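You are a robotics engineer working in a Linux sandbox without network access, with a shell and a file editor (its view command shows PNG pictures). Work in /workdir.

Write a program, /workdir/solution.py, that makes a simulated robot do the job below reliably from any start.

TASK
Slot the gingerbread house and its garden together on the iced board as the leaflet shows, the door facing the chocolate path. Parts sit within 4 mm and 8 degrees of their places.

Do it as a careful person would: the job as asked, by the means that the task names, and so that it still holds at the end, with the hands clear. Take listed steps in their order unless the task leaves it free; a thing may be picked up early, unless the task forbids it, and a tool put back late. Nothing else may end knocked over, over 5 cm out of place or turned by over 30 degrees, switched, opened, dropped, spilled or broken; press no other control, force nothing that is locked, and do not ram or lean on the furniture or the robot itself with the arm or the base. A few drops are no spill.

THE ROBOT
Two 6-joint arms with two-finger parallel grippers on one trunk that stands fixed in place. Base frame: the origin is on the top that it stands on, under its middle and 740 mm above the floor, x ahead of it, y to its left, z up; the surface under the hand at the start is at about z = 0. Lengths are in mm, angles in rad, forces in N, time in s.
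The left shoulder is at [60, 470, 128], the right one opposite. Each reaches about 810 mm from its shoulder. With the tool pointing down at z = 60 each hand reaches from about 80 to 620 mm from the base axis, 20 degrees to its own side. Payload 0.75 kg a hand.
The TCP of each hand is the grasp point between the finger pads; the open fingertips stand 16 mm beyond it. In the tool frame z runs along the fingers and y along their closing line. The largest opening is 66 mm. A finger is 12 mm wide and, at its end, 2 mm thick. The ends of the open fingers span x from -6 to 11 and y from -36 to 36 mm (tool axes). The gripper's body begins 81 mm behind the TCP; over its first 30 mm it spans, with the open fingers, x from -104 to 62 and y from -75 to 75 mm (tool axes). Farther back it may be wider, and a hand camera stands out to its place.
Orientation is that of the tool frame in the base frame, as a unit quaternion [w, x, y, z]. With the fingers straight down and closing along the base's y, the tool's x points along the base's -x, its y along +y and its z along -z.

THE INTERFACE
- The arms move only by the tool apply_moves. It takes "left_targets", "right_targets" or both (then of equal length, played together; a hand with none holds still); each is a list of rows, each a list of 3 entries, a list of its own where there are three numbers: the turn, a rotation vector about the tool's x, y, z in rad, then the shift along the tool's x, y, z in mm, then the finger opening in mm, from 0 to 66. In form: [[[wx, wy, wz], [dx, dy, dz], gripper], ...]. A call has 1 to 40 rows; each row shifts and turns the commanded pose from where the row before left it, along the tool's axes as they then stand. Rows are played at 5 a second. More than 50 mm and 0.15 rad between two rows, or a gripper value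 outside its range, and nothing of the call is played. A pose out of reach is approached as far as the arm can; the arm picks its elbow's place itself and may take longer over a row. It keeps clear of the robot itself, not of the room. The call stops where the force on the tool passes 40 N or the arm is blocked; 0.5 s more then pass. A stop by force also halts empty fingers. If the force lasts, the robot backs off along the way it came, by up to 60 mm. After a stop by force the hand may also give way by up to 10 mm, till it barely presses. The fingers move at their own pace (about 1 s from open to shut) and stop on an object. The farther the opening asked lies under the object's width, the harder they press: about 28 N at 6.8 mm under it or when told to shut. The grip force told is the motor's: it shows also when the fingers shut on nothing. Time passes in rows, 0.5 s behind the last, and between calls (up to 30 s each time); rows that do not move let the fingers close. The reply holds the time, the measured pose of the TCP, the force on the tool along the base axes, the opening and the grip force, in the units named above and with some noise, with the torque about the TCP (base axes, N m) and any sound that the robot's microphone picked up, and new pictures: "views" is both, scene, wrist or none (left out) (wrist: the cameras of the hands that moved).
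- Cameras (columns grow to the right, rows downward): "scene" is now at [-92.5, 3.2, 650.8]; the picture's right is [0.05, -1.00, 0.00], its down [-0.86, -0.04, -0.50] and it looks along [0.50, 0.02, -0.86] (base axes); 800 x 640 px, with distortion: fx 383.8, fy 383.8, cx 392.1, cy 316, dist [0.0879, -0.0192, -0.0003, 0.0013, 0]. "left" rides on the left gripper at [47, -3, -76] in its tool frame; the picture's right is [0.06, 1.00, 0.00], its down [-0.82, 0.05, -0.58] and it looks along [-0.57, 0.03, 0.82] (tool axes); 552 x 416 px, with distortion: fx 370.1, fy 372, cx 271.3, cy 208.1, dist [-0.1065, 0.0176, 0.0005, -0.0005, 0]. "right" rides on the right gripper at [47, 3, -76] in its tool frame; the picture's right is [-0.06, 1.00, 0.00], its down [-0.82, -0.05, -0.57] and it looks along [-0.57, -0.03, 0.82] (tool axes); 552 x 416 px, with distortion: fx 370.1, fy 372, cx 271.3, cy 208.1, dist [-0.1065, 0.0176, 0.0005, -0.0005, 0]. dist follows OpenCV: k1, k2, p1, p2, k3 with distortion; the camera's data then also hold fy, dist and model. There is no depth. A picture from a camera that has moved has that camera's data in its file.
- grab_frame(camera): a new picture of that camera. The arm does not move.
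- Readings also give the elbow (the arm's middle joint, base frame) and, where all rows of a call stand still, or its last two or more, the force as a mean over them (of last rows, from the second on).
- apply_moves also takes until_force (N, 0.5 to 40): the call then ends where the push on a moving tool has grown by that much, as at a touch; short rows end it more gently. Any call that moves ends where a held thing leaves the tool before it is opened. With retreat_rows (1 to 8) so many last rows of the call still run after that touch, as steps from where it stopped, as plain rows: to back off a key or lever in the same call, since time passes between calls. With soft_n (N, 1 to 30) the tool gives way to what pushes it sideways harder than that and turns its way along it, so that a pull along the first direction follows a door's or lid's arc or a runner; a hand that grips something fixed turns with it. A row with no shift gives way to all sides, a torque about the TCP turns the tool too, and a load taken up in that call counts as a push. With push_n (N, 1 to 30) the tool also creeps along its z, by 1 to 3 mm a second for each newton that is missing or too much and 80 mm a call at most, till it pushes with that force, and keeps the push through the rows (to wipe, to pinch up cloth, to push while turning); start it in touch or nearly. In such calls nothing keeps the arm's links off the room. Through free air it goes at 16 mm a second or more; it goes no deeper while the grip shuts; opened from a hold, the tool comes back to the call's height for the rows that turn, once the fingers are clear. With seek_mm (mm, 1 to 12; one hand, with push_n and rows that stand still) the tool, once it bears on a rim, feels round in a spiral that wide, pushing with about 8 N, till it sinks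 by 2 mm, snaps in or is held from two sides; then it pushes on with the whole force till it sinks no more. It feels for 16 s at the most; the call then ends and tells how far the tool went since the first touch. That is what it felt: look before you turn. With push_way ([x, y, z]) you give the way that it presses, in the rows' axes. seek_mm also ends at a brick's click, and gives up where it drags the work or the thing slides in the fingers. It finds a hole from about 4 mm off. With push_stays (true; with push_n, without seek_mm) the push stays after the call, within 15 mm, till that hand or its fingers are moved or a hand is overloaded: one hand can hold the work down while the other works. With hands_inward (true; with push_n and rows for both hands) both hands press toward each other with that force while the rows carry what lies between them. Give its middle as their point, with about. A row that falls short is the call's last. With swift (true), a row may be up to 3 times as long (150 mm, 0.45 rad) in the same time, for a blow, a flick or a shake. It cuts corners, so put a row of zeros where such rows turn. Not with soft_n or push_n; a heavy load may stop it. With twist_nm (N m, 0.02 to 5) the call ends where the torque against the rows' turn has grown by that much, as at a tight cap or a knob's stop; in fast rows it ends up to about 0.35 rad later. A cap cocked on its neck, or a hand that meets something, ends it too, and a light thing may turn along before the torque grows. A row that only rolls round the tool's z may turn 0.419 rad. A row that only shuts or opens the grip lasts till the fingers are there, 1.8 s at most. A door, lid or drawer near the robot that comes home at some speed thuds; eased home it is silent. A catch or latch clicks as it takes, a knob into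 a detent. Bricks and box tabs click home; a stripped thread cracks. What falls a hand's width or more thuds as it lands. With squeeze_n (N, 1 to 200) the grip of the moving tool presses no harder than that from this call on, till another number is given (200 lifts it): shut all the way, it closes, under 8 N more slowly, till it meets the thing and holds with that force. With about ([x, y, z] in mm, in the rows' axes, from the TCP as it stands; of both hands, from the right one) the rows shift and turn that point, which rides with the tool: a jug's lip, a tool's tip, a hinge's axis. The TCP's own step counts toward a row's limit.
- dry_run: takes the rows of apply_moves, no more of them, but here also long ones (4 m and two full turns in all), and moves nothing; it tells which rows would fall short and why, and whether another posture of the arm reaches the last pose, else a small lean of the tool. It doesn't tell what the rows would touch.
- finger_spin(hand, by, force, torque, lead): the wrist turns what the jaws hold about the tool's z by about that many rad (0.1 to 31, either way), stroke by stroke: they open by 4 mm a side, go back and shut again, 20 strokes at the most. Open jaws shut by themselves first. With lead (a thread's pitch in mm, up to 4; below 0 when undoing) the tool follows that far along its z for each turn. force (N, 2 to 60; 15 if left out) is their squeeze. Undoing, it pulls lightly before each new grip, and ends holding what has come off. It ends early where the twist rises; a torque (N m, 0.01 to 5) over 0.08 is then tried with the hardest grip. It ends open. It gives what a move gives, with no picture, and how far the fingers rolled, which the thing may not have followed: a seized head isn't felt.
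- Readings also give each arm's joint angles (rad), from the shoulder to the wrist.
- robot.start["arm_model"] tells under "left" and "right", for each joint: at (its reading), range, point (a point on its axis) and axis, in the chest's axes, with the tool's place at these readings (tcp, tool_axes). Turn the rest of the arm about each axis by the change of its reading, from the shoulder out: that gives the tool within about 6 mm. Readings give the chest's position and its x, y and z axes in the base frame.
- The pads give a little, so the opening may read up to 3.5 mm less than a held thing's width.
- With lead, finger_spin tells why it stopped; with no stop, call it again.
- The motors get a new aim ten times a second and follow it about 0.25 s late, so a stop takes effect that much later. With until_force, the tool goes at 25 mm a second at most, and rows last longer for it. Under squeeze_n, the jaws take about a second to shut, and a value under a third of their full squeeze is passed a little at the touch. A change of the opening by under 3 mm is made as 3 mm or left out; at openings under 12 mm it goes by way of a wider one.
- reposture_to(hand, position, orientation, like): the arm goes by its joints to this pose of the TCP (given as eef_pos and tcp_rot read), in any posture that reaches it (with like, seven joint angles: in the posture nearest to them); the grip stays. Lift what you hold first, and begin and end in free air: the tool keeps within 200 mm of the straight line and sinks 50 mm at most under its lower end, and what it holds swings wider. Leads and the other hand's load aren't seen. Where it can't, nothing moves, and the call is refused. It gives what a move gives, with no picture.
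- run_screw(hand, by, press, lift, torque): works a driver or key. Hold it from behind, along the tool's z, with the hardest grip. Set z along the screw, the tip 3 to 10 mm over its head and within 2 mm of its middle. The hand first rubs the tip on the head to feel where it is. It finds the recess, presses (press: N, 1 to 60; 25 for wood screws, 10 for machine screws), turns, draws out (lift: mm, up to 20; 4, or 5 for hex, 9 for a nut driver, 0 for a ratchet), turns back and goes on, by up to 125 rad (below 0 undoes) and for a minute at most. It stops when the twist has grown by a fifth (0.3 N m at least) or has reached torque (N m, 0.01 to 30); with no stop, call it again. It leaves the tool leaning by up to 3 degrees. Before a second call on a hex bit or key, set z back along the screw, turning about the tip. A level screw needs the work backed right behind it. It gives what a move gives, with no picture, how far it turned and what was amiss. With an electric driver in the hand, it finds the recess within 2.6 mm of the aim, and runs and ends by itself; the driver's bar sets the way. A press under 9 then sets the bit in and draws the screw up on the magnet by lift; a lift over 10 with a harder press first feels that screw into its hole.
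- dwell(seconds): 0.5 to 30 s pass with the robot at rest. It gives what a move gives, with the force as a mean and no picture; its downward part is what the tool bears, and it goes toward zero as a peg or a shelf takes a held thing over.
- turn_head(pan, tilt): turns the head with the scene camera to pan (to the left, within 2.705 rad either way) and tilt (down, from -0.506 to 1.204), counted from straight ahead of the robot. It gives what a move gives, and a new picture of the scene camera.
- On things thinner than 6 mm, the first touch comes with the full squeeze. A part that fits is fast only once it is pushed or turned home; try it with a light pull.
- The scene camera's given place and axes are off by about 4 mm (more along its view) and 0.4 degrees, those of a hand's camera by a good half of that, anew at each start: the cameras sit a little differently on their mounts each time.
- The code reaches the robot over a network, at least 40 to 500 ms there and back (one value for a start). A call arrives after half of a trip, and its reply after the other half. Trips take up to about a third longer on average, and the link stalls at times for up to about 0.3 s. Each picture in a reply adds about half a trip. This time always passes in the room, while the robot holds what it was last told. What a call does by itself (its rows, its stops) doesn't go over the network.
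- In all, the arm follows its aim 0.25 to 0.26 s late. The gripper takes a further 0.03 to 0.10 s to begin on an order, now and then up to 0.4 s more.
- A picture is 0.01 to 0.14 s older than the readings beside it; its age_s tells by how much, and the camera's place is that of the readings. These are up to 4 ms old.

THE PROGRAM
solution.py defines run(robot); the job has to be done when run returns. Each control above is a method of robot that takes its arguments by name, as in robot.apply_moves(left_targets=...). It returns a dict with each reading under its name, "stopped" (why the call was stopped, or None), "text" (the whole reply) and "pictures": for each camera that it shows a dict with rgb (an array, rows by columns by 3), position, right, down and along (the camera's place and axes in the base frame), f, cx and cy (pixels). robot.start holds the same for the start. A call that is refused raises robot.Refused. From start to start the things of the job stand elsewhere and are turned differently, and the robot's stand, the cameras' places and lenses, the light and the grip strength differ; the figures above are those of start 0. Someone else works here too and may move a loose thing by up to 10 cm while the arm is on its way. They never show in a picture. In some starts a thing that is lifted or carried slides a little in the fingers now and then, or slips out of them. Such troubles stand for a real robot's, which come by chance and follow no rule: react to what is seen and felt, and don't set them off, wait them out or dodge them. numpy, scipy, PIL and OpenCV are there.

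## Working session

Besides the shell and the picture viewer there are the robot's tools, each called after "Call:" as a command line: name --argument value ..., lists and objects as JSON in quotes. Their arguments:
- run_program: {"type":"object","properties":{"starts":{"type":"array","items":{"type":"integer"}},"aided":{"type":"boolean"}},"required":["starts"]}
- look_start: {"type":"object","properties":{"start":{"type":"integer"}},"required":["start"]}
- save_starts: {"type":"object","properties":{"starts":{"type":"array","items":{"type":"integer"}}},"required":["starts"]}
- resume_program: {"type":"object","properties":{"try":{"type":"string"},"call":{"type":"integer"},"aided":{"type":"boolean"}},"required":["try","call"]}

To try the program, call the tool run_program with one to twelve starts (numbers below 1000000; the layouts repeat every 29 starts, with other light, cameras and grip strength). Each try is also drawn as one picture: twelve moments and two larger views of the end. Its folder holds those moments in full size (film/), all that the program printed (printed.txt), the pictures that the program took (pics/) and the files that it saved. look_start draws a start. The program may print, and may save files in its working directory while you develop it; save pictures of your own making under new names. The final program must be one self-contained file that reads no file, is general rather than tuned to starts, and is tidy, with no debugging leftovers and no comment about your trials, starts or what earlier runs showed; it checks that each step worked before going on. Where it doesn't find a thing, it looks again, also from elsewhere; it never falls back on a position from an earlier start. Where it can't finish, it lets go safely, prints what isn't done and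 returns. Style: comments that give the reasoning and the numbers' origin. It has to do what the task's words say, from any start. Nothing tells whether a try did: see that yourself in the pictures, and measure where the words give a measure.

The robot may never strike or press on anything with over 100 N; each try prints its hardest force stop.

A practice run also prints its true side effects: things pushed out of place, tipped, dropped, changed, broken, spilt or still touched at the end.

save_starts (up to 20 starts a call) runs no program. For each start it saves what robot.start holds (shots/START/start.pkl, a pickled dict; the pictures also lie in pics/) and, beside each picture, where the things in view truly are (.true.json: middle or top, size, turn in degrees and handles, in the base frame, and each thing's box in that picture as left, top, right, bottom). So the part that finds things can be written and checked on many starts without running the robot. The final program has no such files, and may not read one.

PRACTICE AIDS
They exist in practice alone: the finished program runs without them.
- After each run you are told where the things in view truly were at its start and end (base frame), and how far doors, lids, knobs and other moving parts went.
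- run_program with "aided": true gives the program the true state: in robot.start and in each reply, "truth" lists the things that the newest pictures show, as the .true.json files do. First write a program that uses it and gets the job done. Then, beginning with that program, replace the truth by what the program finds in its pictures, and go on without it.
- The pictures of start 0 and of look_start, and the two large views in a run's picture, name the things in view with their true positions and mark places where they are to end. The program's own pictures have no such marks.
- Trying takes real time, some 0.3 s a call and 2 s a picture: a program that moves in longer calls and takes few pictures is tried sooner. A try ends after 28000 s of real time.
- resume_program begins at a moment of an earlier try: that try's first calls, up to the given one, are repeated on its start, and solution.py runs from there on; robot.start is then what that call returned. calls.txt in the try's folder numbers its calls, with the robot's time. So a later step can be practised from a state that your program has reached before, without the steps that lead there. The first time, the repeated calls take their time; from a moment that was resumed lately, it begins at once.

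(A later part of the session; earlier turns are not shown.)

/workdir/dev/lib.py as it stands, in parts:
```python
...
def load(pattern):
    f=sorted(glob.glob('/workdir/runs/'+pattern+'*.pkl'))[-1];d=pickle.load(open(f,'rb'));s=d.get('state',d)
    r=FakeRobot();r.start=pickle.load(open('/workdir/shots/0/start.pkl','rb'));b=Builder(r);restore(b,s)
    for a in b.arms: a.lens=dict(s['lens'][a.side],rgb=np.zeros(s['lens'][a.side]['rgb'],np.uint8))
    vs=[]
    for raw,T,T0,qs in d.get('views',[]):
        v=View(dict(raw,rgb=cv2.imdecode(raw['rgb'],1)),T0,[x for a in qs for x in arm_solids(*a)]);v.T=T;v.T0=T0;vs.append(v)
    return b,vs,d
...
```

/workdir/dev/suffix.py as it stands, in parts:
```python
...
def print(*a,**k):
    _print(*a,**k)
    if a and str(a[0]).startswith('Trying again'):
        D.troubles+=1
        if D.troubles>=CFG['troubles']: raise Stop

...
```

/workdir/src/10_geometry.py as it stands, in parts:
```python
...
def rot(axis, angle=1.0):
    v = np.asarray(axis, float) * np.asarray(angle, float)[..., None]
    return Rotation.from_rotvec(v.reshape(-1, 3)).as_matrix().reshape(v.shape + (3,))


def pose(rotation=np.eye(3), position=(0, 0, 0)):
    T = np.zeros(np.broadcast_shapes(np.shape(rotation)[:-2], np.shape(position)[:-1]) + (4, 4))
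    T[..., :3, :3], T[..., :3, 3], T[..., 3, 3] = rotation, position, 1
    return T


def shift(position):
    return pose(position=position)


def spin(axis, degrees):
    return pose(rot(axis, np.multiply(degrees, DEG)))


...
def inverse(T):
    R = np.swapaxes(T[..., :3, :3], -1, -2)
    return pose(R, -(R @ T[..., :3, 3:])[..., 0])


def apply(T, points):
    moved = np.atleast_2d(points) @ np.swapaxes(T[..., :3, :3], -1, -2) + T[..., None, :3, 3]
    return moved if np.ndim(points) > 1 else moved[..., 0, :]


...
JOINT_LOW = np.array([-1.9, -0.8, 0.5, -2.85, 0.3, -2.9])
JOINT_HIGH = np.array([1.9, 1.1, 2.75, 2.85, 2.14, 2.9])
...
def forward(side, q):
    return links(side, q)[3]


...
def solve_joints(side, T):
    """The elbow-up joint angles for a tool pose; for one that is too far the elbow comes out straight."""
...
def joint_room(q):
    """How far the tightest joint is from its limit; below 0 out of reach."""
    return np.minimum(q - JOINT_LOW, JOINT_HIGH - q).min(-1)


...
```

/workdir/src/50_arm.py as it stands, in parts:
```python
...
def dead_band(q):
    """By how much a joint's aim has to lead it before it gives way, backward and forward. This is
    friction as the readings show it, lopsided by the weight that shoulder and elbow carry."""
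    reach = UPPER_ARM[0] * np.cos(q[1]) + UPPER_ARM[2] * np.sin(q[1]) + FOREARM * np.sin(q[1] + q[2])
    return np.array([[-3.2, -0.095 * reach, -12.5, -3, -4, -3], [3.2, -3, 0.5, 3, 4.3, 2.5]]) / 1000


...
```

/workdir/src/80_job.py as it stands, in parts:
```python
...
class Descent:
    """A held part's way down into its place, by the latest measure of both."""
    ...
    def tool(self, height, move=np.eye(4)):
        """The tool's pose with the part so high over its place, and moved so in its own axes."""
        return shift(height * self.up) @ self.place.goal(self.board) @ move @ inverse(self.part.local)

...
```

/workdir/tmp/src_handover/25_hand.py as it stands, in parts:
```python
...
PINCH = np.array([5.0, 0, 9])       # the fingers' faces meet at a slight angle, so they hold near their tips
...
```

```bash
cd /workdir && cat > tmp/a.py <<'E'
from lib import *
np.set_printoptions(precision=1,suppress=True,linewidth=200)
C=pickle.load(open('runs/083_start109/calls.pkl','rb'))
for n,sd,_,q,m,aim,gap,f,sq in C:
    if 1890<=n<=1903: print(n,np.degrees(q),'lead',1000*(aim-m),'next aim pos',apply(forward(sd,aim+q-m),PINCH))
print(1000*dead_band(C[1894][3]))
E
./py tmp/a.py; cat src/60_plan.py
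```

```text
1890 [ -47.8   -3.   147.4 -105.9   33.8  136.9] lead [  6.2  -4.1   2.9   1.8   7.5 -10.6] next aim pos [209.3 142.8  61.5]
1891 [ -47.9   -2.7  147.5 -106.6   33.8  137.6] lead [ 0.5 -4.   1.4  4.9  8.9 -9. ] next aim pos [207.4 141.8  60.1]
1892 [ -47.9   -2.2  147.6 -107.4   33.9  138.5] lead [ 2.6 -5.5  2.5  6.2  8.8 -5.9] next aim pos [207.9 142.2  58. ]
1893 [ -47.5   -2.2  147.6 -106.5   34.1  138.1] lead [ -4.6  -2.2   2.3 -15.7   5.    7.5] next aim pos [207.9 142.2  57.2]
1894 [ -47.3   -2.6  148.1 -106.8   34.3  138.5] lead [ -1.2 -22.6   1.3  -2.5   4.1   1.1] next aim pos [208.5 143.7  64.4]
1895 [ -47.2   -2.8  147.7 -104.6   34.1  135.8] lead [  1.8 -25.6  12.4 -29.4  11.3  39.9] next aim pos [208.3 145.4  65.1]
1896 [ -47.7   -3.1  147.3 -103.7   33.   134.1] lead [  3.9 -22.5  -7.8  -9.5  12.1  14.1] next aim pos [212.1 140.9  68.7]
1897 [ -47.8   -3.   146.6 -100.8   32.5  131.2] lead [ -1.2 -23.8  -2.1 -26.3  10.9  25.5] next aim pos [210.6 140.5  67.8]
1898 [-48.   -3.1 146.3 -99.5  32.  129.4] lead [ -2.7   2.4  -3.7 -14.5  13.7  22.4] next aim pos [207.8 141.3  58.2]
1899 [-48.1  -3.1 145.8 -97.6  31.7 127.5] lead [ -6.8   3.   -1.1 -15.8  12.8  20.6] next aim pos [205.6 141.1  57.1]
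1900 [-48.2  -3.1 145.3 -95.4  31.6 125.5] lead [-13.4 -11.1   2.  -24.7   8.4  20.6] next aim pos [204. 140.  61.]
1901 [-48.6  -3.1 145.1 -94.5  30.8 124.3] lead [-13.9 -11.4   0.9  -8.7  13.5   7.2] next aim pos [201.9 139.8  59.9]
1902 [-49.2  -3.2 144.6 -91.9  30.2 121. ] lead [ -8.4 -10.7   5.2 -25.2  13.7  31.9] next aim pos [201.2 140.4  58.3]
1903 [-49.8  -3.2 144.6 -90.9  30.3 120.6] lead [ -3.4 -11.   -0.1 -10.4   4.2   3.7] next aim pos [200.4 140.7  57.2]
[[ -3.2 -20.7 -12.5  -3.   -4.   -3. ]
 [  3.2  -3.    0.5   3.    4.3   2.5]]
# --------------------------------------------------------------------------- keeping clear

FAR = 40.0      # gaps wider than this are all alike


def post(x, y, radius, height):
    return Solid((x - radius, -height, y - radius), (x + radius, 0, y + radius), [circle(x, y, radius)]), FLAT


# The table, the trunk, and the room's wall, which stands about 130 mm to the left of the left shoulder.
FURNITURE = [(Solid((-900, -900, -300), (900, 900, 0)), np.eye(4)), post(-30, 0, 60, 700),
             (Solid((-900, 585, 0), (900, 900, 900)), np.eye(4))]
SHOULDER_ZONES = [post(x, y, 115, 450) for x, y, _ in SHOULDER.values()]       # the robot refuses a hand in there


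def gaps(points, radii, solids):
    """For each set of balls, the narrowest gap to any of the solids."""
    result = np.full(len(points), FAR)
    low, high = points.min(1) - np.max(radii), points.max(1) + np.max(radii)
    for solid, T in solids:
        centre, half = T[:3, :3] @ solid.middle + T[:3, 3], np.abs(T[:3, :3]) @ solid.half
        near = norm(np.maximum(np.maximum(low - centre, centre - high) - half, 0)) < np.maximum(result, 1e-9)
        if near.any():
            local = (points[near] - T[:3, 3]) @ T[:3, :3]
            result[near] = np.minimum(result[near], (solid.distance(local) - radii).min(1))
    return result


def clearance(side, q, opening, solids, cargo=None):
    """For each set of joint angles, how near the arm comes to anything; cargo are points in the tool's axes."""
    *frames, tool = links(side, q)
    limbs = np.concatenate([apply(frame, balls) for frame, balls in zip(frames, LINK_BALLS)], 1)
    result = gaps(limbs, LINK_RADIUS, solids + FURNITURE)
    hand = hand_at(tool, opening)
    solids, split = solids + FURNITURE + SHOULDER_ZONES, 2 * len(FINGER_BALLS)
    groups = [(hand[:, :split], HAND_BALLS[:split, 3]), (hand[:, split:], HAND_BALLS[split:, 3])]
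    for points, radii in groups + ([] if cargo is None else [(apply(tool, cargo), 1.0)]):
        result = np.minimum(result, gaps(points, radii, solids))
    return result


def plan_path(side, start, goal, gap_at, margin, random):
    """A path of straight lines in joint space that keeps margin; near its ends only what they keep themselves.
    It is the shortest way through a cloud of poses, whose lines are checked only when they are wanted."""
    ends = np.array([start, goal])
    end_gaps = gap_at(ends)

    def clear(q):
        away = norm((q[:, None] - ends) * LEVER)
        return gap_at(q) >= np.minimum(margin, (end_gaps - 1 + margin / 100 * away).min(1))

    def line_clear(a, b):
        distance, turn = extent(side, a, b)
        q = np.linspace(a, b, int((distance + 130 * turn) / 12) + 3)[1:-1]
        return clear(q[len(q) // 8::4]).all() and clear(q).all()

    if line_clear(start, goal):
        return [start, goal]
    nodes, checked = ends, {(0, 1): False}
    tools, between = forward(side, ends)[:, None], forward(side, np.linspace(start, goal, 6)[1:-1])[:, None]
    steps = np.outer([30, 70, 130, 200], Z)
    fresh = np.concatenate([shift(steps) @ tools, tools @ shift(-steps), shift(steps) @ between]).reshape(-1, 4, 4)
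    fresh = solve_joints(side, fresh)
    for spread in (0.25, 0.45, 0.7):
        fresh = np.vstack([fresh, start + random.random((30, 1)) * (goal - start) + random.normal(0, spread, (30, 6))])
        fresh = np.clip(fresh, JOINT_LOW + 0.2, JOINT_HIGH - 0.05)
        nodes, fresh = np.vstack([nodes, fresh[clear(fresh)]]), fresh[:0]
        lengths = norm((nodes[:, None] - nodes) * LEVER) + 40
        for _ in range(60):
            for (i, j), good in checked.items():
                if not good:
                    lengths[i, j] = lengths[j, i] = 0
            came_from = dijkstra(lengths, indices=1, return_predecessors=True)[1]
            if came_from[0] < 0:
                break
            chain = [0]
            while chain[-1] != 1:
                chain.append(came_from[chain[-1]])
            for line in map(tuple, np.sort(np.column_stack([chain[:-1], chain[1:]]))):
                if line not in checked:
                    checked[line] = line_clear(*nodes[list(line)])
                if not checked[line]:
                    break
            else:
                return list(nodes[chain])
    return None


def viewpoints(arm, target, solids, distances, lowest):
    """Joint angles from which the arm's camera faces target, from all round and at least lowest degrees up.
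    The target lies 22 degrees off the tool's axis, in the part of the picture that the fingers leave free."""
    azimuth, elevation, distance = grid(np.arange(0, 360, 24), np.arange(lowest, 80, 16), distances).T
    rays = -(rot(Z, azimuth * DEG) @ rot(Y, -elevation * DEG))[:, :, 0]
    eyes = pose(axes_from(rays, Z), target - rays * distance[:, None])
    q = solve_joints(arm.side, eyes[:, None] @ spin(Z, np.arange(0, 360, 45)) @ spin(Y, 22) @ shift(-arm.camera[:3, 3]))
    effort = np.where(joint_room(q) > 0.05, norm((q - arm.q) * LEVER), np.inf)
    chosen = []
    for _ in range(3):      # the handiest roll that is clear
        rows = np.flatnonzero(np.isfinite(effort).any(1))
        best = effort[rows].argmin(1)
        good = clearance(arm.side, q[rows, best], 66, solids) >= min(arm.margin + 6, FAR)
        chosen += list(q[rows, best][good])
        effort[rows, best], effort[rows[good]] = np.inf, np.inf
    return np.reshape(chosen, (-1, 6))


# --------------------------------------------------------------------------- choosing grips
# A grip is the tool's pose in the part's axes, the width pinched, how far back
# along the tool the open fingers are clear of the part, and a cost.

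GRIP = np.dtype([("T", float, (4, 4)), ("width", float), ("back", float), ("cost", float)])
SPARE = 7.0         # the fingers need to open at least so much beyond the part
TILTS = np.r_[np.arange(0, 360, 15), -22.5, -11, -6, 6, 11, 22.5] - 90


def way_out(shape, grips):
    """Sets how far each grip has to back off, and tells which fit the part, both shut and on that way."""
    radii = np.where(HAND_SLIDE.any(1), 0, HAND_BALLS[:, 3] + 4)
    free = gaps(hand_at(grips["T"], grips["width"]), radii, shape.solids) > -1
    going, points = free.copy(), hand_at(grips["T"], grips["width"] + SPARE)
    for back in range(0, 121, 6):
        if going.any():
            gap = gaps(points[going] - back * grips["T"][going, None, :3, 2], radii, shape.solids)
            grips["back"][going], free[going] = back, gap > 1.5
            going[going] = (gap > 1.5) & (gap < 11)
    return free & ~going


@functools.cache
def all_grips(kind):
    """All round each pinch, most finely from above, and either way round."""
    grips = []
    for point, line, width, cost in kind.pinches:
        frames = pose(axes_from(line, Z if abs(line[2]) < 0.5 else X), point) @ spin(X, 90)
        frames = (frames @ spin(Y, TILTS))[:, None] @ spin(Z, [0, 180])
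        for T in frames.reshape(-1, 4, 4) @ shift(-PINCH):
            grips.append((T, width, 0, cost))
            # For a part that lies on the table, the fingertips may pass its middle by under 3 mm only.
            down = unit(np.cross(line, Z)) * np.sign(np.cross(line, Z) @ T[:3, 2])
            if kind.can_lie and width != 8 and down @ T[:3, 2] > 0.5:
                beyond = ((apply(T, FINGER_TIP) - point) @ down).max()
                grips.append((shift((2.7 - beyond) * down) @ T, width, 0, cost + 0.5))
    grips = np.array(grips, GRIP)
    grips = grips[way_out(kind.shape, grips)]
    grips["cost"] += grips["back"] / 100
    return grips


def reach_cost(side, kind, P, grips, slack=0.0):
    """The joint angles for holding a part at P by the grips, and a cost: for joints near their
    limits and for the twist that the part's weight puts on the pinch. Out of reach it is infinite."""
    tool = P @ grips["T"]
    q = solve_joints(side, tool)
    room = joint_room(q) + slack
    arm = apply(P, kind.shape.middle()) - apply(tool, PINCH)
    twisting = np.abs((np.cross(arm, Z) * tool[..., :3, 1]).sum(-1)) * kind.heft / 20
    return q, np.where(room > 0, 0.12 / (np.abs(room) + 0.05) + twisting, np.inf)


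def dock_cost(side, kind, P, lift, grips, solids, slack=0.0):
    """The cost of each grip for taking up or setting down a part at P: the open hand
    must be able to come and go along its own axis, and the shut one along lift."""
    q, cost = reach_cost(side, kind, P, grips, slack)
    tool, gap = shift(3 * kind.lies(P) * Z) @ P @ grips["T"], np.full(len(grips), FAR)     # fingertips may touch the ground
    for back, up in ((0, 0), (1, 0), (0, 1), (0.5, 0), (0, 0.5)):
        good = np.flatnonzero(np.isfinite(cost))
        if not len(good):
            break
        there = solve_joints(side, shift(up * lift) @ tool[good] @ shift(np.outer(-back * grips["back"][good], Z)))
        width = grips["width"][good]
        gap[good] = np.minimum(gap[good], clearance(side, there, width + (0 if up else SPARE), solids))
        fine = (joint_room(there) > -slack) & (np.abs(there - q[good]).max(1) < 0.9) & (gap[good] > 1 - 15 * slack)
        cost[good[~fine]] = np.inf
    return cost + 6 / (np.clip(gap, 0, 20) + 1)


# --------------------------------------------------------------------------- choosing routes
# Biscuit does not bear the squeeze of two hands at once. So where no single grip takes a part
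# to its place, it stops over in a free slot of the board or on the table and is taken anew.

HOVER = 18.0        # how far over its first touch a part is held to be looked at
STOPOVER = 3.0      # what that costs: as much as a very tight grip
Route = collections.namedtuple("Route", "cost side grip target")        # the whole cost, and the first leg
NO_ROUTE = Route(np.inf, None, None, None)


def lift_of(part):
    """The straight move that frees a part from where it rests."""
    return 28 * Z if part.place is None else (part.place.depth + HOVER) * part.T[:3, 2]


def place_costs(side, kind, goal, place, grips, solids, slack=0.0):
    """For each way round that the part can sit, the cost of each grip there."""
    return np.array([dock_cost(side, kind, goal @ turn, (place.depth + HOVER) * place.up(goal), grips, solids, slack)
                     for turn in kind.turns])


def flat_stops(room, part, firsts, lasts):
    """A few places on open table, or for a roof panel also on the board, that
    are in reach of the first grips, of the last ones, or of both."""
    kind, middle, board = part.kind, part.shape.middle(), room.board.solids()
    solids = solids_of(room.things(part, room.board)) + FURNITURE[1:] + SHOULDER_ZONES
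    spots = grid(np.arange(100, 560, 25), np.arange(-360, 361, 30), [0])
    if part.name == "roof panel":
        spots[(np.abs(apply(inverse(room.board.T), spots)[:, :2]) < (125, 95)).all(1), 2] = BOARD_TOP
    spots = spots[gaps(spots[:, None] + 20 * Z, 0, solids) > 25]
    frames = (shift(spots)[:, None] @ spin(Z, np.arange(0, 360, 30))).reshape(-1, 4, 4)
    rests = (np.array(kind.stable)[:, None] @ kind.turns @ shift(-middle)).reshape(-1, 4, 4)
    rests[:, 2, 3] -= apply(rests, part.shape.skin)[..., 2].min(1)

    def hope(rest, poses, side, grips):
        grips = grips[gaps(hand_at(rest @ grips["T"], grips["width"]), HAND_BALLS[:, 3], FURNITURE[:1]) > -1]
        grips = grips[np.argsort(grips["cost"])[:8]]
        return (reach_cost(side, kind, poses[:, None], grips)[1] + grips["cost"]).min(1, initial=99)

    poses, hopes = [], []
    for rest in rests:
        points = apply(frames @ rest, part.shape.skin[::1 + len(part.shape.skin) // 40])
        free = np.minimum(gaps(points, 0, solids), gaps(points, 0, board) + frames[:, 2, 3] * FAR)
        poses.append(frames[free > 10] @ rest)
        hopes.append([np.min([hope(rest, poses[-1], *option) for option in end.items()], 0) + 30 / free[free > 10]
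                      for end in (firsts, lasts)])
    poses, (first, last), chosen = np.concatenate(poses), np.hstack(hopes), set()
    for cost, count in ((first + last, 6), (first, 3), (last, 3)):
        order = np.argsort(cost)[:min(300, (cost < 99).sum())]
        chosen.update(order[unlike(poses[order], part.shape, 45, count)])
    return [Place(part.name, inverse(room.board.T) @ poses[k], 4, middle, flat=True) for k in chosen]


def find_route(room, part, place, aside=False):
    """The cheapest Route to the place; with aside, the cheapest that first lays the part on the table.
    A grip that has the part already is judged more leniently, so that a little play does not overturn the plan."""
    kind, solids, holder = part.kind, solids_of(room.things(part)), part.holder()
    grips = all_grips(kind)

    def docking(target, more=()):
        goal = target.goal(room.board)
        return np.array([place_costs(side, kind, goal, target, grips, solids + solids_of(more)).min(0) for side in SHOULDER])

    def first_leg(target, dock, onward):
        if holder:
            cost = place_costs(holder.side, kind, target.goal(room.board), target, holder.held_by(), solids, 0.06).min()
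            return Route(cost + onward, holder.side, holder.grip, target)
        arm, index = np.unravel_index((leaving + dock).argmin(), dock.shape)
        return Route((leaving + dock).min() + onward, list(SHOULDER)[arm], grips[index], target)

    def feasible(costs):
        options = {side: grips.copy() for side in SHOULDER}
        for side, cost in zip(SHOULDER, costs):
            options[side]["cost"] = cost
        return {side: option[np.isfinite(option["cost"])] for side, option in options.items()}

    arriving = docking(place, room.forerunners(place) if aside else ())
    if holder:
        firsts = {holder.side: holder.held_by()}
    else:
        leaving = np.array([dock_cost(side, kind, part.T, lift_of(part), grips, solids) for side in SHOULDER]) + grips["cost"]
        firsts = feasible(leaving)
    routes, stops, docks = [NO_ROUTE] + [first_leg(place, arriving, 0)] * (not aside), [], []
    # Stopovers are sought only while the best route costs more than any through them would.
    for flat, enough in ((False, 99 if holder else 6), (True, 99 if holder else 7 + 3 * (part.name not in LOOSE))):
        if min(route.cost for route in routes) < enough or not any(map(len, firsts.values())):
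            break
        stops += flat_stops(room, part, firsts, feasible(arriving + grips["cost"])) if flat else room.free_slots(part)
        docks += [docking(stop) for stop in stops[len(docks):]]
        if stops:
            # A biscuit that stands on its edge may topple, so that costs twice.
            fees = np.array([STOPOVER * (1 + (stop.flat and part.name not in LOOSE)) for stop in stops])
            legs = (np.array(docks)[:, None] + docks + grips["cost"]).min((2, 3))
            onward = fees + (docks + arriving + grips["cost"]).min((1, 2))
            for _ in range(2):
                onward = np.minimum(onward, fees + (legs + onward).min(1))
            routes += [first_leg(stop, dock, min(cost, 50) if aside else cost)
                       for stop, dock, cost in zip(stops, docks, onward) if stop.flat or not aside]
    return min(routes, key=lambda route: route.cost)


# --------------------------------------------------------------------------- making room
# A part that lies hemmed in is freed by a level stroke of the shut fingertips.

Stroke = collections.namedtuple("Stroke", "merit side tool move")       # tool is the pose in which it begins
NO_STROKE = Stroke(-np.inf, None, None, None)


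def best_stroke(room, tips, move, *pushed):
    """The roomiest way of making this move from one of these places of the fingertips, the best of which come first.
    The fingers taper, so they find their way into a gap that is a millimetre too tight."""
    index, roll, azimuth, lean = grid(range(len(tips)), np.arange(0, 360, 90), np.arange(0, 360, 45), [0, 12, 24]).T
    along = pose(axes_from(Z, move), tips[index.astype(int)])
    tools = along @ spin(Z, azimuth) @ spin(Y, 180 - lean) @ spin(Z, azimuth + roll) @ shift(-FINGER_TIP.mean(0))
    course = shift(np.linspace(0, move, int(norm(move) / 25) + 2))[:, None] @ tools
    course = np.concatenate([course[:1] @ shift(-60 * Z), course, course[-1:] @ shift(-60 * Z)])
    strokes = [NO_STROKE]
    for side in SHOULDER:
        q = solve_joints(side, course)
        good = np.flatnonzero((joint_room(q) > 0.08).all(0) & (np.ptp(q, axis=0) < 1.2).all(1))
        if len(good):
            gap = np.min([clearance(side, q[step, good], 0, solids_of(room.things(*pushed * (step > 1))))
                          for step in range(len(q))], 0)
            merit = np.where(gap > -1, 4 * np.minimum(gap, 4) - lean[good] / 6 - index[good], -np.inf)
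            strokes.append(Stroke(merit.max(), side, tools[good[merit.argmax()]], move))
    return max(strokes, key=lambda stroke: stroke.merit)


def find_shove(room, part):
    """The Stroke that pushes the tray 20 to 35 mm away from a part beside it. That is done
    only once along each of its sides, so it stays within the 50 mm that the task allows."""
    tray, box = room.tray, room.tray.shape.solids[0][0]
    beside = (apply(inverse(tray.T), part.middle()) - box.middle)[:2]
    axis = np.argmax(np.abs(beside) - box.half[:2])
    way, along = -np.sign(beside[axis]) * tray.T[:3, axis], tray.T[:3, 1 - axis]
    if not -10 < abs(beside[axis]) - box.half[axis] < 40 or any(abs(way @ done) > 0.7 for done in room.shoves):
        return NO_STROKE
    # The tips go 7 mm below the tray's top, 8 mm from its edge; the nearer its middle, the less it turns.
    edge = apply(tray.T, box.middle) - (box.half[axis] + 8) * way + 2 * Z
    return best_stroke(room, edge + np.outer(sorted(range(-75, 76, 15), key=abs), along), 40 * way, tray, *room.riders(tray))


def find_sweep(room, part):
    """The Stroke that sweeps a lying part into the open, with the tips 4 mm over its ground. What trails
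    30 mm behind its middle needs room as well, and every 12 mm of the way cost as much as one of room."""
    skin, spot = apply(part.T, part.shape.skin), apply(part.T, part.kind.spot)
    spot[2] = room.relief(part)(spot) + 4
    walls = solids_of(thing for thing in room.things(part) if apply(thing.T, thing.shape.skin)[:, 2].max() > spot[2])
    ways, lengths = rot(Z, np.arange(0, 360, 3) * DEG) @ X, np.arange(0, 221, 10)
    free = gaps((spot + ways[:, None] * lengths[:, None]).reshape(-1, 1, 3), 0, walls + FURNITURE[1:] + SHOULDER_ZONES)
    free = free.reshape(len(ways), -1)
    passable = np.logical_and.accumulate(free > np.minimum(free[0, 0] - 1.5 + lengths / 4, 14), 1)
    merit = np.where(passable & (lengths >= 30), free + np.roll(free, 3, 1) - lengths / 12, -np.inf)
    strokes = [NO_STROKE]
    for row in np.arange(0, 120, 10) + merit.max(1).reshape(-1, 10).argmax(1):      # the best of every 30 degrees
        if np.isfinite(merit[row].max()):
            way, aside = ways[row], np.cross(Z, ways[row])
            behind = 14 - ((skin - spot) @ way)[np.abs((skin - spot) @ aside) < 14].min()
            tips = spot - behind * way + np.outer([0, -3, 3], aside)
            stroke = best_stroke(room, tips, (behind - 15 + lengths[merit[row].argmax()]) * way, part)
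            strokes.append(stroke._replace(merit=stroke.merit + merit[row].max()))
    return max(strokes, key=lambda stroke: stroke.merit)
```

```bash
cd /workdir && cat > tmp/a.py <<'E'
from lib import *
np.set_printoptions(precision=1,suppress=True,linewidth=200)
b=load('083_start109/dbg/1883')
b=b[0] if isinstance(b,tuple) else b
arm=b.arms[0];room=b.room
place=[p for p in room.places if p.name=='fence' and p.T[0,3]<0][0]
w=Descent(arm,place,room.board);tilt=-8;sense=-1
pinch = apply(inverse(w.part.local), PINCH)
swing = shift(pinch) @ pose(rot(Y, -3 * sense / pinch[2])) @ shift(-pinch)
level_=shift(0.5*sense*X)@swing
long=shift(1.5*sense*X)@spin(Y,tilt)
Ts=np.array([w.tool(9.6,long),w.tool(4,level_),w.tool(0)])
q=solve_joints('left',Ts)
print(np.degrees(q),joint_room(q)*100,apply(Ts,PINCH),apply(forward('left',q),PINCH),np.degrees(JOINT_LOW),np.degrees(JOINT_HIGH),sep='\n')
print(apply(forward('left',np.linspace(q[0],q[1],8)),PINCH))
E
./py tmp/a.py; grep -n "def solve_joints" -A32 src/25_hand.py src/10_geometry.py | cut -c1-170; grep -n "def load" -A22 dev/lib.py
```

```text
[[ -47.6   -3.2  148.  -105.9   33.5  136.3]
 [ -53.5   -3.8  140.2  -69.4   23.7   95.9]
 [ -51.7   -2.6  143.3  -89.7   25.6  117.4]]
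[16.8 11.3 14.6]
[[209.  145.6  57.6]
 [209.1 139.8  52.2]
 [209.2 139.3  48.2]]
[[209.  145.6  57.6]
 [209.1 139.8  52.2]
 [209.2 139.3  48.2]]
[-108.9  -45.8   28.6 -163.3   17.2 -166.2]
[108.9  63.  157.6 163.3 122.6 166.2]
[[209.  145.6  57.6]
 [205.5 144.8  55.4]
 [203.2 144.2  53.5]
 [202.1 143.8  52. ]
 [202.3 143.2  51.1]
 [203.6 142.5  50.7]
 [205.9 141.4  51.1]
 [209.1 139.8  52.2]]
src/10_geometry.py:128:def solve_joints(side, T):
src/10_geometry.py-129-    """The elbow-up joint angles for a tool pose; for one that is too far the elbow comes out straight."""
src/10_geometry.py-130-    d = T[..., :3, 3] - HAND * T[..., :3, 2] - SHOULDER[side]
src/10_geometry.py-131-    upper, crook = norm(UPPER_ARM), np.arctan2(UPPER_ARM[0], UPPER_ARM[2])
src/10_geometry.py-132-    bend = np.arccos(np.clip((norm(d) ** 2 - upper ** 2 - FOREARM ** 2) / (2 * upper * FOREARM), -1, 1))
src/10_geometry.py-133-    waist, elbow = np.arctan2(d[..., 1], d[..., 0]), bend + crook
src/10_geometry.py-134-    shoulder = (np.arctan2(norm(d[..., :2]), d[..., 2]) - crook
src/10_geometry.py-135-                - np.arctan2(FOREARM * np.sin(bend), upper + FOREARM * np.cos(bend)))
src/10_geometry.py-136-    M = rot(Y, -shoulder - elbow) @ rot(Z, -waist) @ T[..., :3, :3]
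src/10_geometry.py-137-    return np.stack([waist, shoulder, elbow, np.arctan2(M[..., 1, 2], M[..., 0, 2]),
src/10_geometry.py-138-                     np.arccos(np.clip(M[..., 2, 2], -1, 1)), np.arctan2(M[..., 2, 1], -M[..., 2, 0])], -1)
src/10_geometry.py-139-
src/10_geometry.py-140-
src/10_geometry.py-141-def joint_room(q):
src/10_geometry.py-142-    """How far the tightest joint is from its limit; below 0 out of reach."""
src/10_geometry.py-143-    return np.minimum(q - JOINT_LOW, JOINT_HIGH - q).min(-1)
src/10_geometry.py-144-
src/10_geometry.py-145-
src/10_geometry.py-146-def read_tool(reply, side):
src/10_geometry.py-147-    w, x, y, z = reply[side + "_tcp_rot"]
src/10_geometry.py-148-    return pose(Rotation.from_quat([x, y, z, w]).as_matrix(), reply[side + "_eef_pos"])
src/10_geometry.py-149-
src/10_geometry.py-150-
src/10_geometry.py-151-def read_joints(reply, side):
src/10_geometry.py-152-    """The motors' angles. Each reading is rounded, so angles and tool pose are blended by their steps."""
src/10_geometry.py-153-    q = np.delete(reply[side + "_joint angles"], 2) * JOINT_SIGN[side]
src/10_geometry.py-154-    told, T = read_tool(reply, side), forward(side, q)
src/10_geometry.py-155-    weight = 1 / np.repeat([0.06, 0.0006, 0.0008], [3, 3, 6])
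src/10_geometry.py-156-    gap = np.r_[told[:3, 3] - T[:3, 3], turn_of(told @ inverse(T)), np.zeros(6)]
src/10_geometry.py-157-    rows = np.vstack([jacobian(side, q), np.eye(6)])
src/10_geometry.py-158-    return q + np.linalg.lstsq(rows * weight[:, None], gap * weight, rcond=None)[0]
src/10_geometry.py-159-
src/10_geometry.py-160-
69:def load(pattern):
70-    f=sorted(glob.glob('/workdir/runs/'+pattern+'*.pkl'))[-1];d=pickle.load(open(f,'rb'));s=d.get('state',d)
71-    r=FakeRobot();r.start=pickle.load(open('/workdir/shots/0/start.pkl','rb'));b=Builder(r);restore(b,s)
72-    for a in b.arms: a.lens=dict(s['lens'][a.side],rgb=np.zeros(s['lens'][a.side]['rgb'],np.uint8))
73-    vs=[]
74-    for raw,T,T0,qs in d.get('views',[]):
75-        v=View(dict(raw,rgb=cv2.imdecode(raw['rgb'],1)),T0,[x for a in qs for x in arm_solids(*a)]);v.T=T;v.T0=T0;vs.append(v)
76-    return b,vs,d
77-def dT(A,B,p):
78-    d=drift(A@inverse(B),p);return '%s %s'%(d[:3],d[3:]/DEG)
79-def views_at(run,b,lo,hi):
80-    """hand pictures of a run taken in calls lo..hi, as Views; sets the arms to the last of them"""
81-    C=pickle.load(open('/workdir/runs/%s/calls.pkl'%run,'rb'));out=[];last={}
82-    P=[(f,json.load(open(f))) for f in sorted(glob.glob('/workdir/runs/%s/pics/*t.json'%run))]
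83-    for c in C:
84-        if c[0]>hi: break
85-        a=b.arms[c[1]=='right'];a.q,a.motors,a.gap=c[3],c[4],c[6];a.T=forward(a.side,a.q)
86-        if c[0]<lo: continue
87-        pos=(forward(a.side,a.motors)@a.mount)[:3,3]
88-        d,f,j=min(((norm(j['position']-pos),f,j) for f,j in P if a.side in f.split('/')[-1]),key=lambda x:x[0])
89-        if d<2.5: last[f]=(c[0],b.view(dict(j,rgb=cv2.imread(f[:-4]+'png')[...,::-1].copy()),a.T@a.camera),a.side)
90-    return sorted(last.values(),key=lambda x:x[0])
```

```bash
cd /workdir && grep -v '^$' runs/083_start106/printed.txt | sed -n '/INSPECT/,$p' | cut -c1-250 | head -40; ls runs/083_start106/dbg | tail -12
```

```text
1754 2960 1860s  INSPECT
1759 2980 1870s    pin wall True  moved [-0.8  0.4  0.2] [0.1 0.5 0.4] 
1759 2980 1870s   measured 0.90/64 0.94/19 board 0.98/58 0.99/25 off goal [-0.5  1.1 -1.1] [0.2 0.2 0.7] miss 1.7 0.7 cams 1.8 0.7
Traceback (most recent call last):
  File "solution.py", line 2501, in run
    try: b.build();b.withdraw()
  File "solution.py", line 2327, in build
    retry(self.inspect)
  File "solution.py", line 2343, in retry
    return step(*arguments)
  File "solution.py", line 2309, in inspect
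    seen = self.measure(sights, part, place, shift(part.middle()), doubt, 1.5 * doubt)
  File "solution.py", line 2079, in measure
    doubts = [camera_doubt(view) for view in firm] + [Doubt(a, shift(a.middle()), 0.7, 0.7) for a in anchors]
                                                                     ^^^^^^^^
AttributeError: 'NoneType' object has no attribute 'middle'
END wall 1.7 0.7; END wall None; END door gable 1.6 0.7; END window gable 1.6 0.8; END roof panel 1.0 0.2; END roof panel 0.8 0.2; END chimney 0.6 0.6; END tree 0.8 0.8; END tree 1.4 1.0; END man 0.7 0.6; END snowman 1.0 0.5; END lollipop 1.1 1.3; EN
1765 2998 1881s  finished
1621_092_pin_fence.jpg
1621_092_pin_fence.pkl
1628_093_pin_fence.jpg
1628_093_pin_fence.pkl
1689_094_pin_fence.jpg
1689_094_pin_fence.pkl
1719_095_pin_fence.jpg
1719_095_pin_fence.pkl
1734_096_pin_fence.jpg
1734_096_pin_fence.pkl
1759_097_pin_wall.jpg
1759_097_pin_wall.pkl
```

```bash
cd /workdir && cat src/70_team.py
```

```text
# --------------------------------------------------------------------------- looking and learning

PARK = {side: solve_joints(side, pose(np.diag([-1., 1, -1]), (300, y, 290))) for side, y in (("left", 390), ("right", -390))}
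# Where the hands look for a part that the head does not see: behind and beside the board and the stands.
LOOKOUTS = np.array([(450, -200, 0), (300, -160, 0), (400, -380, 0), (470, 30, 0), (380, 220, 0), (430, 400, 0)])
# What calibration has to find for each arm, with its likely size: the joints' offsets
# (rad; the wrist's make up the task's 2 to 6 degrees) and the camera's seat (mm, rad).
ARM_ERRORS = np.array([0.02, 0.015, 0.015, 0.045, 0.045, 0.045, 2, 2, 2, 0.004, 0.004, 0.004])
BOARD_ERRORS = np.array([6, 6, 0.01, 1e-4, 1e-4, 0.03])


def camera_at(arm, motors, errors):
    return forward(arm.side, motors + errors[..., :6]) @ arm.mount @ twist(errors[..., 6:])


def drift(T, point):
    """The shift of point and the turn that the motion T makes."""
    return np.concatenate([apply(T, point) - point, turn_of(T)], -1)


def slab(height):
    return [(Solid((TABLE[0] + 100, TABLE[2], 0), (TABLE[1], TABLE[3], height)), np.eye(4))]


class Team:
    """Both arms and the cameras, and what they have learnt about the room."""

    def __init__(self, robot):
        self.robot, self.room, self.random, self.arms = robot, Room(), np.random.default_rng(0), []
        self.arms += [Arm(robot, side, self.arms) for side in SHOULDER]
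        self.unseen = []                    # stands in for things that are not found yet
        self.scene_seat = np.eye(4)

    def other(self, arm):
        return self.arms[arm is self.arms[0]]

    def obstacles(self, arm, *without):
        return solids_of(self.room.things(arm.load, *without)) + self.other(arm).solids() + self.unseen

    def go(self, arm, q, opening=None, insist=True):
        """Travels to these joint angles; the fingers are at the narrower of the two openings meanwhile.
        Where it has to insist, a third of the usual margin will do."""
        opening = arm.opening if opening is None else opening
        arm.set_opening(min(opening, arm.opening))
        if q is not PARK[arm.side]:
            self.make_way(arm, np.linspace(arm.q, q, 12))
        solids = self.obstacles(arm)
        for share in (1, 0.6, 0.33) if insist else (1,):
            path = plan_path(arm.side, arm.q, q, lambda at: arm.clearance(at, solids), share * arm.margin, self.random)
            if path is not None:
                arm.travel(path)
                return arm.set_opening(opening)
        raise NoWay(f"the {arm.side} arm finds no clear way")

    def park(self, arm):
        if norm((arm.q - PARK[arm.side]) * LEVER) > 40 and not arm.load:
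            self.go(arm, PARK[arm.side])

    def make_way(self, arm, q):
        """Parks the other arm if it is idle and near to any of these joint angles of this one."""
        other = self.other(arm)
        if (arm.clearance(q, other.solids()) < np.minimum(arm.clearance(q, []), 35)).any():
            self.park(other)

    def view(self, picture, T):
        return View(picture, T, [solid for arm in self.arms for solid in arm.solids()])

    def look(self, arm):
        picture = arm.rest(1, views="wrist")["pictures"][arm.side]
        return self.view(picture, arm.T @ arm.camera)

    def overview(self, pan=0.0, tilt=1.0):
        picture = self.arms[0].call(self.robot.turn_head, pan=pan, tilt=tilt)["pictures"]["scene"]
        return self.view(picture, camera_pose(picture) @ self.scene_seat)

    def prospects(self, arm, subject, landmarks, distances, lowest, keep_clear=()):
        """The arm's viewpoints on the subject, and what each would tell."""
        solids = self.obstacles(arm) + list(keep_clear)
        options = viewpoints(arm, subject.middle(), solids, distances, lowest)
        if len(options) < 12:       # at the rim of its reach, it makes do with a farther look
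            options = np.vstack([options, viewpoints(arm, subject.middle(), solids, np.add(distances[-1], (60, 130)), lowest)])
        others, body = self.room.things(), self.other(arm).solids()
        cameras = (Camera(arm.lens, T @ arm.camera, hand_solids(T, 66) + body) for T in forward(arm.side, options))
        return options, np.reshape([information(camera, subject, landmarks, others) for camera in cameras], (-1, 6, 6))

    def tour(self, arm, options, gains, known, regret):
        """Visits one viewpoint after another, always the one that leaves the least regret, and yields its picture.
        known is the information at hand, and gains what each viewpoint adds to it."""
        while len(options):
            best = np.argmin(regret(known + gains) + norm((options - arm.q) * LEVER) / 3000)
            try:
                self.go(arm, options[best], arm.opening if arm.load else 66, insist=False)
                known = known + gains[best]
                yield self.look(arm)
            except NoWay:
                pass
            options, gains = np.delete(options, best, 0), np.delete(gains, best, 0)

    def observe(self, arm, subject, count, landmarks=(), views=(), keep_clear=(), distances=(150, 210), lowest=12):
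        """Adds count close pictures of the subject to views; a turn weighs as much as the shift it makes 60 mm away."""
        options, gains = self.prospects(arm, subject, list(landmarks), distances, lowest, keep_clear)
        known = np.diag(np.repeat([4, 0.1], 3) ** -2) + sum(
            information(view, subject, list(landmarks), self.room.things()) for view in views)

        def regret(H):
            return np.sqrt(np.diagonal(np.linalg.inv(H), 0, 1, 2) @ np.repeat([1, 60 ** 2], 3))

        return list(views) + list(itertools.islice(self.tour(arm, options, gains, known, regret), count))

    def calibrate(self):
        """Each hand photographs the board in six postures, chosen to tell its errors apart. The board's
        place and both arms' errors are then those with which all these pictures agree."""
        board, sightings = self.room.board, []
        middle, first_guess = board.middle(), board.T
        for arm in self.arms:
            options, gains = self.prospects(arm, board, [], (200, 330), 28)
            moved = camera_at(arm, options[:, None], np.diag(ARM_ERRORS)) @ inverse(camera_at(arm, options, np.zeros(12)))[:, None]
            slopes = drift(moved.reshape(-1, 4, 4), middle).reshape(-1, 12, 6)
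            gains = 8 * slopes @ gains @ np.swapaxes(slopes, 1, 2)
            tour = self.tour(arm, options, gains, np.eye(12), lambda H: -np.linalg.slogdet(H)[1] / 3)
            for view in itertools.islice(tour, 11):
                seen = Thing("board", board.shape, board.T)
                astray = twist(self.random.normal(size=(20000, 6)) * np.repeat([10, 3 * DEG], 3))
                if hunt([view], seen, [], view.T @ astray @ inverse(view.T) @ board.T, 4, 2, np.inf, 4) > 0.5:
                    weight = np.linalg.cholesky(8 * information(view, seen, [], []))
                    sightings.append((arm, arm.motors, inverse(view.T) @ seen.T, weight))
                    self.adjust(sightings, first_guess)
                if sum(sighting[0] is arm for sighting in sightings) == 6:
                    break
            else:
                raise Trouble(f"the {arm.side} hand's camera does not find the board")
            self.park(arm)
        for arm in self.arms:
            arm.margin = 14.0

    def adjust(self, sightings, first_guess):
        board, middle = self.room.board, self.room.board.middle()

        def unpack(x):
            errors = x * np.r_[ARM_ERRORS, ARM_ERRORS, BOARD_ERRORS]
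            return dict(zip(self.arms, (errors[:12], errors[12:24]))), first_guess @ twist(errors[24:])

        def residuals(x):
            errors, T = unpack(x)
            return np.concatenate([x] + [drift(camera_at(arm, motors, errors[arm]) @ seen @ inverse(T), middle) @ weight
                                         for arm, motors, seen, weight in sightings])

        errors, board.T = unpack(least_squares(residuals, np.zeros(30), loss="soft_l1", f_scale=2).x)
        for arm in self.arms:
            arm.offset, arm.camera = errors[arm][:6], arm.mount @ twist(errors[arm][6:])

    def register(self, view, shifts=1.5, turns=0.4):
        """Corrects the camera's pose by the board, and tells if enough of that is in its picture."""
        board = self.room.board
        seen, others = Thing("board", board.shape, board.T), self.room.things(board)
        if len(view.visible_marks(seen, others)) < 25:
            return False
        if locate([view], seen, others, Doubt(seen, view.T, shifts, turns)) < 0.35:
            raise Trouble("the board is not where it was")
        view.T = board.T @ inverse(seen.T) @ view.T
        return True

    def line_up(self, view, part):
        """Shifts a camera that may be some mm astray till it has the part where that is thought to be, if it sees it."""
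        seen = Thing(part.name, part.shape, part.T)
        found = locate([view], seen, self.room.things(part), Doubt(seen, shift(part.middle()), 3, 0.7)) > FOUND
        view.T = shift(found * (part.middle() - seen.middle())) @ view.T
        return found

    def pinpoint(self, views, part, frame, shifts, turns):
        """Corrects the part's pose by the pictures; if they suit it poorly, it is sought farther off."""
        others, before, results = self.room.things(), part.T, []
        for widen in (1, 2.5):
            part.T = before
            doubt = Doubt(part, frame, np.multiply(shifts, widen), np.multiply(turns, widen))
            results.append((locate(views, part, others, doubt) - 0.02 * widen, part.T))
            if results[0][0] > 0.6:
                break
        support, T = max(results, key=lambda result: result[0])
        part.T = T if support > FOUND else before
        return support > FOUND

    def begin(self):
        """Nothing but the leaflet is over 130 mm high, so the arms can get out of the picture once that is found."""
        for arm in self.arms:
            arm.rezero()
        picture = self.robot.start["pictures"]["scene"]
        self.room.find_fitting(self.view(picture, camera_pose(picture)), self.room.leaflet)
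        self.unseen = slab(130)
        self.find_fittings()
        self.unseen = slab(90)
        self.calibrate()
        view = self.overview()
        told = view.T
        self.register(view, 4, 0.4)
        self.scene_seat = inverse(told) @ view.T

    def find_fittings(self):
        room = self.room
        for arm in self.arms:
            self.park(arm)
        for pan, tilt in ((0, 1.0), (0.4, 0.9), (-0.4, 0.9), (0, 0.7)):
            view = self.overview(pan, tilt)
            if all([room.find_fitting(view, thing) for thing in (room.board, room.leaflet, room.rack, room.tray)]):
                return view
        raise Trouble("the board, the leaflet, the rack or the tray is not to be seen")

    def nearest_arm(self, point):
        """The arm to look at point with; the other one gets out of the picture."""
        arm = min(self.arms, key=lambda arm: norm(SHOULDER[arm.side] - point) + 400 * bool(arm.load))
        self.park(self.other(arm))
        return arm

    def misplaced(self, view):
        """The resting parts that this overview should show and does not."""
        things = self.room.things()
        sights = [(part, *view.support(part, things)) for part in self.room.parts if part.known and not part.holder()]
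        return [part for part, support, count in sights if count > 20 and support < 0.2]

    def survey(self):
        """Checks everything in an overview, and goes close to each patch that could be a missing part."""
        room, self.unseen = self.room, []
        views = [self.find_fittings()]
        for part in self.misplaced(views[0]):
            room.lose(part)
        self.unseen, visited = slab(90), [np.zeros(3)]
        if room.tray in room.rough:
            # From afar a fence fits about as well one picket (14.4 mm) to the side.
            tray = room.tray.T
            close = self.observe(self.nearest_arm(tray[:3, 3]), Part("fence", tray), 2, distances=(200, 260), lowest=28)
            spots = apply(tray, grid(np.arange(-20, 21, 2), np.arange(-8, 9, 2), [0]))
            if close and room.seek_fitting(close, room.tray, spots, turn_of(tray)[2] / DEG + np.arange(-3, 4)):
                room.rough.remove(room.tray)
        lookouts = list(LOOKOUTS)
        while not all(part.known for part in room.parts) and len(visited) < 12:
            spots = np.vstack([room.suspects(view) for view in views])
            spots = spots[norm(spots[:, None] - visited).min(1) > 25]
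            if len(spots):
                visited.append(spots[0])
                views += self.identify(spots[0])
            elif lookouts:
                spot = lookouts.pop(0)
                views += self.observe(self.nearest_arm(spot), Part("roof panel", shift(spot)), 1, distances=(260, 330), lowest=60)
            else:
                break
        self.unseen = []

    def identify(self, spot):
        """Finds out which of the missing parts lies near spot, and returns the pictures taken for it."""
        room, arm = self.room, self.nearest_arm(spot)

        def look_at(subject, count, views=()):
            views = self.observe(arm, subject, count, views=views, distances=(200, 240), lowest=28 if views else 44)
            for view in views[-count:]:
                fit([view], room.things(), room.things(), [camera_doubt(view)])
            return views

        views = look_at(Part("chimney", shift(spot - 15 * Z)), 2)
        missing = {part.name: part for part in room.parts if not part.known}.values()
        if views:
            room.refit(views, room.leaflet)
            score, part = max(((room.find_part(views, part, spot, 50), part) for part in missing), key=lambda s: s[0])
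            if 0.35 < score < 0.7:
                views = look_at(part, 1, views)
                score = room.find_part(views, part, apply(part.T, part.kind.spot), 25)
            if score > 0.5:
                room.note(part)
        return views
```

```bash
cd /workdir && grep -v '^$' runs/083_start106/printed.txt | grep -n -B6 -A14 "LOSE wall" | cut -c1-200; grep -h "overview [a-z]" runs/083*/printed.txt | sed 's/.*overview//' | tr '\n' ';' | cut -c1-3000; ls runs/083_start106/dbg | grep over
```

```text
164- 686 1118  713s   fitting tray True [ 365.5 -197.5] -90.0 0.55/503
165- 687 1120  715s   fitting board True [288.1  28.8] 175.4 0.63/1206
166- 687 1120  715s   fitting leaflet True [ 505.9 -294.3] -88.8 0.64/639
167- 687 1120  715s   fitting rack True [367.5 374.1] -93.4 0.69/611
168- 687 1120  715s   fitting tray True [ 365.5 -197.5] -90.0 0.55/503
169- 687 1120  715s   overview wal 0.12/45
170: 687 1120  715s   LOSE wall
171- 701 1152  731s   identify at [209.1  39.3  15. ]
172- 705 1167  739s    find wall 0.13 [166.4  83.8  72.4]  1s
173- 705 1167  739s   identify at [ 417.2 -346.8   15. ]
174- 710 1189  748s    find wall 0.00 [166.4  83.8  72.4]  0s
175- 710 1189  748s   identify at [ 429.9 -114.2   15. ]
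176- 714 1203  755s    find wall 0.00 [166.4  83.8  72.4]  0s
177- 714 1203  756s   identify at [256.   46.6  15. ]
178- 719 1220  765s    find wall 0.12 [278.1  81.8  73.5]  2s
179- 719 1220  765s   identify at [ 357.2 -128.7   15. ]
180- 724 1238  774s    find wall 0.00 [278.1  81.8  73.5]  0s
181- 724 1238  774s   identify at [267.8 361.   15. ]
182- 729 1259  784s    find wall 0.04 [313.9 357.7  21.9]  2s
183- 729 1259  784s   identify at [317.7 344.6  15. ]
184- 733 1272  793s    find wall 0.09 [356.2 335.1  62.8]  2s
 fen 0.24/22; fen 0.38/151 fen 0.32/151 roo 0.24/545 chi 0.22/138 lol 0.28/88; roo 0.19/521; roo 0.23/52; wal 0.13/45 fen 0.19/151 fen 0.20/151 lol 0.31/88; wal 0.12/45; roo 0.37/30; lol 0.31/82; lol 0.32/82; lol 0.32/82; lol 0.31/82; lol 0.29/82; lol 0.31/84; lol 0.27/21; lol 0.32/82; lol 0.31/82; lol 0.31/82; lol 0.30/82; lol 0.30/82; doo 0.37/93; fen 0.19/151; roo 0.39/240; wal 0.34/36 lol 0.29/88; wal 0.35/36 lol 0.32/88; sno 0.33/31; wal 0.34/36 tre 0.23/22 lol 0.30/88; lol 0.32/88; wal 0.38/28; wal 0.35/36; wal 0.35/36 fen 0.18/151; wal 0.35/36; wal 0.35/36; wal 0.35/36; wal 0.35/36; chi 0.29/76; lol 0.38/88; lol 0.40/98 lol 0.36/88; lol 0.40/98 lol 0.35/88; lol 0.40/98 lol 0.37/88; lol 0.39/98 lol 0.35/88; lol 0.36/88; lol 0.38/98; sno 0.36/40; lol 0.39/98; lol 0.40/98 lol 0.37/88; lol 0.39/98; lol 0.38/88; lol 0.40/98; lol 0.38/74; lol 0.38/61; lol 0.39/61; lol 0.40/61; lol 0.39/61; lol 0.39/61; fen 0.18/151 fen 0.17/151 roo 0.27/538 lol 0.36/40; lol 0.39/61; fen 0.39/151 lol 0.36/49; lol 0.38/63; lol 0.40/63; lol 0.39/63; lol 0.40/63; lol 0.39/63; sno 0.31/91; sno 0.29/97 lol 0.36/59; sno 0.32/97; sno 0.31/97; sno 0.36/96; sno 0.37/96; sno 0.35/96; sno 0.35/96; sno 0.36/96; sno 0.37/96; sno 0.35/96; sno 0.36/96; lol 0.31/26; sno 0.28/88; sno 0.28/88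 roo 0.30/410; sno 0.29/88 roo 0.28/544; sno 0.36/86; sno 0.39/96; sno 0.39/96;
0489_032_over.jpg
0489_032_over.pkl
0683_047_over.jpg
0683_047_over.pkl
0687_048_over.jpg
0687_048_over.pkl
```

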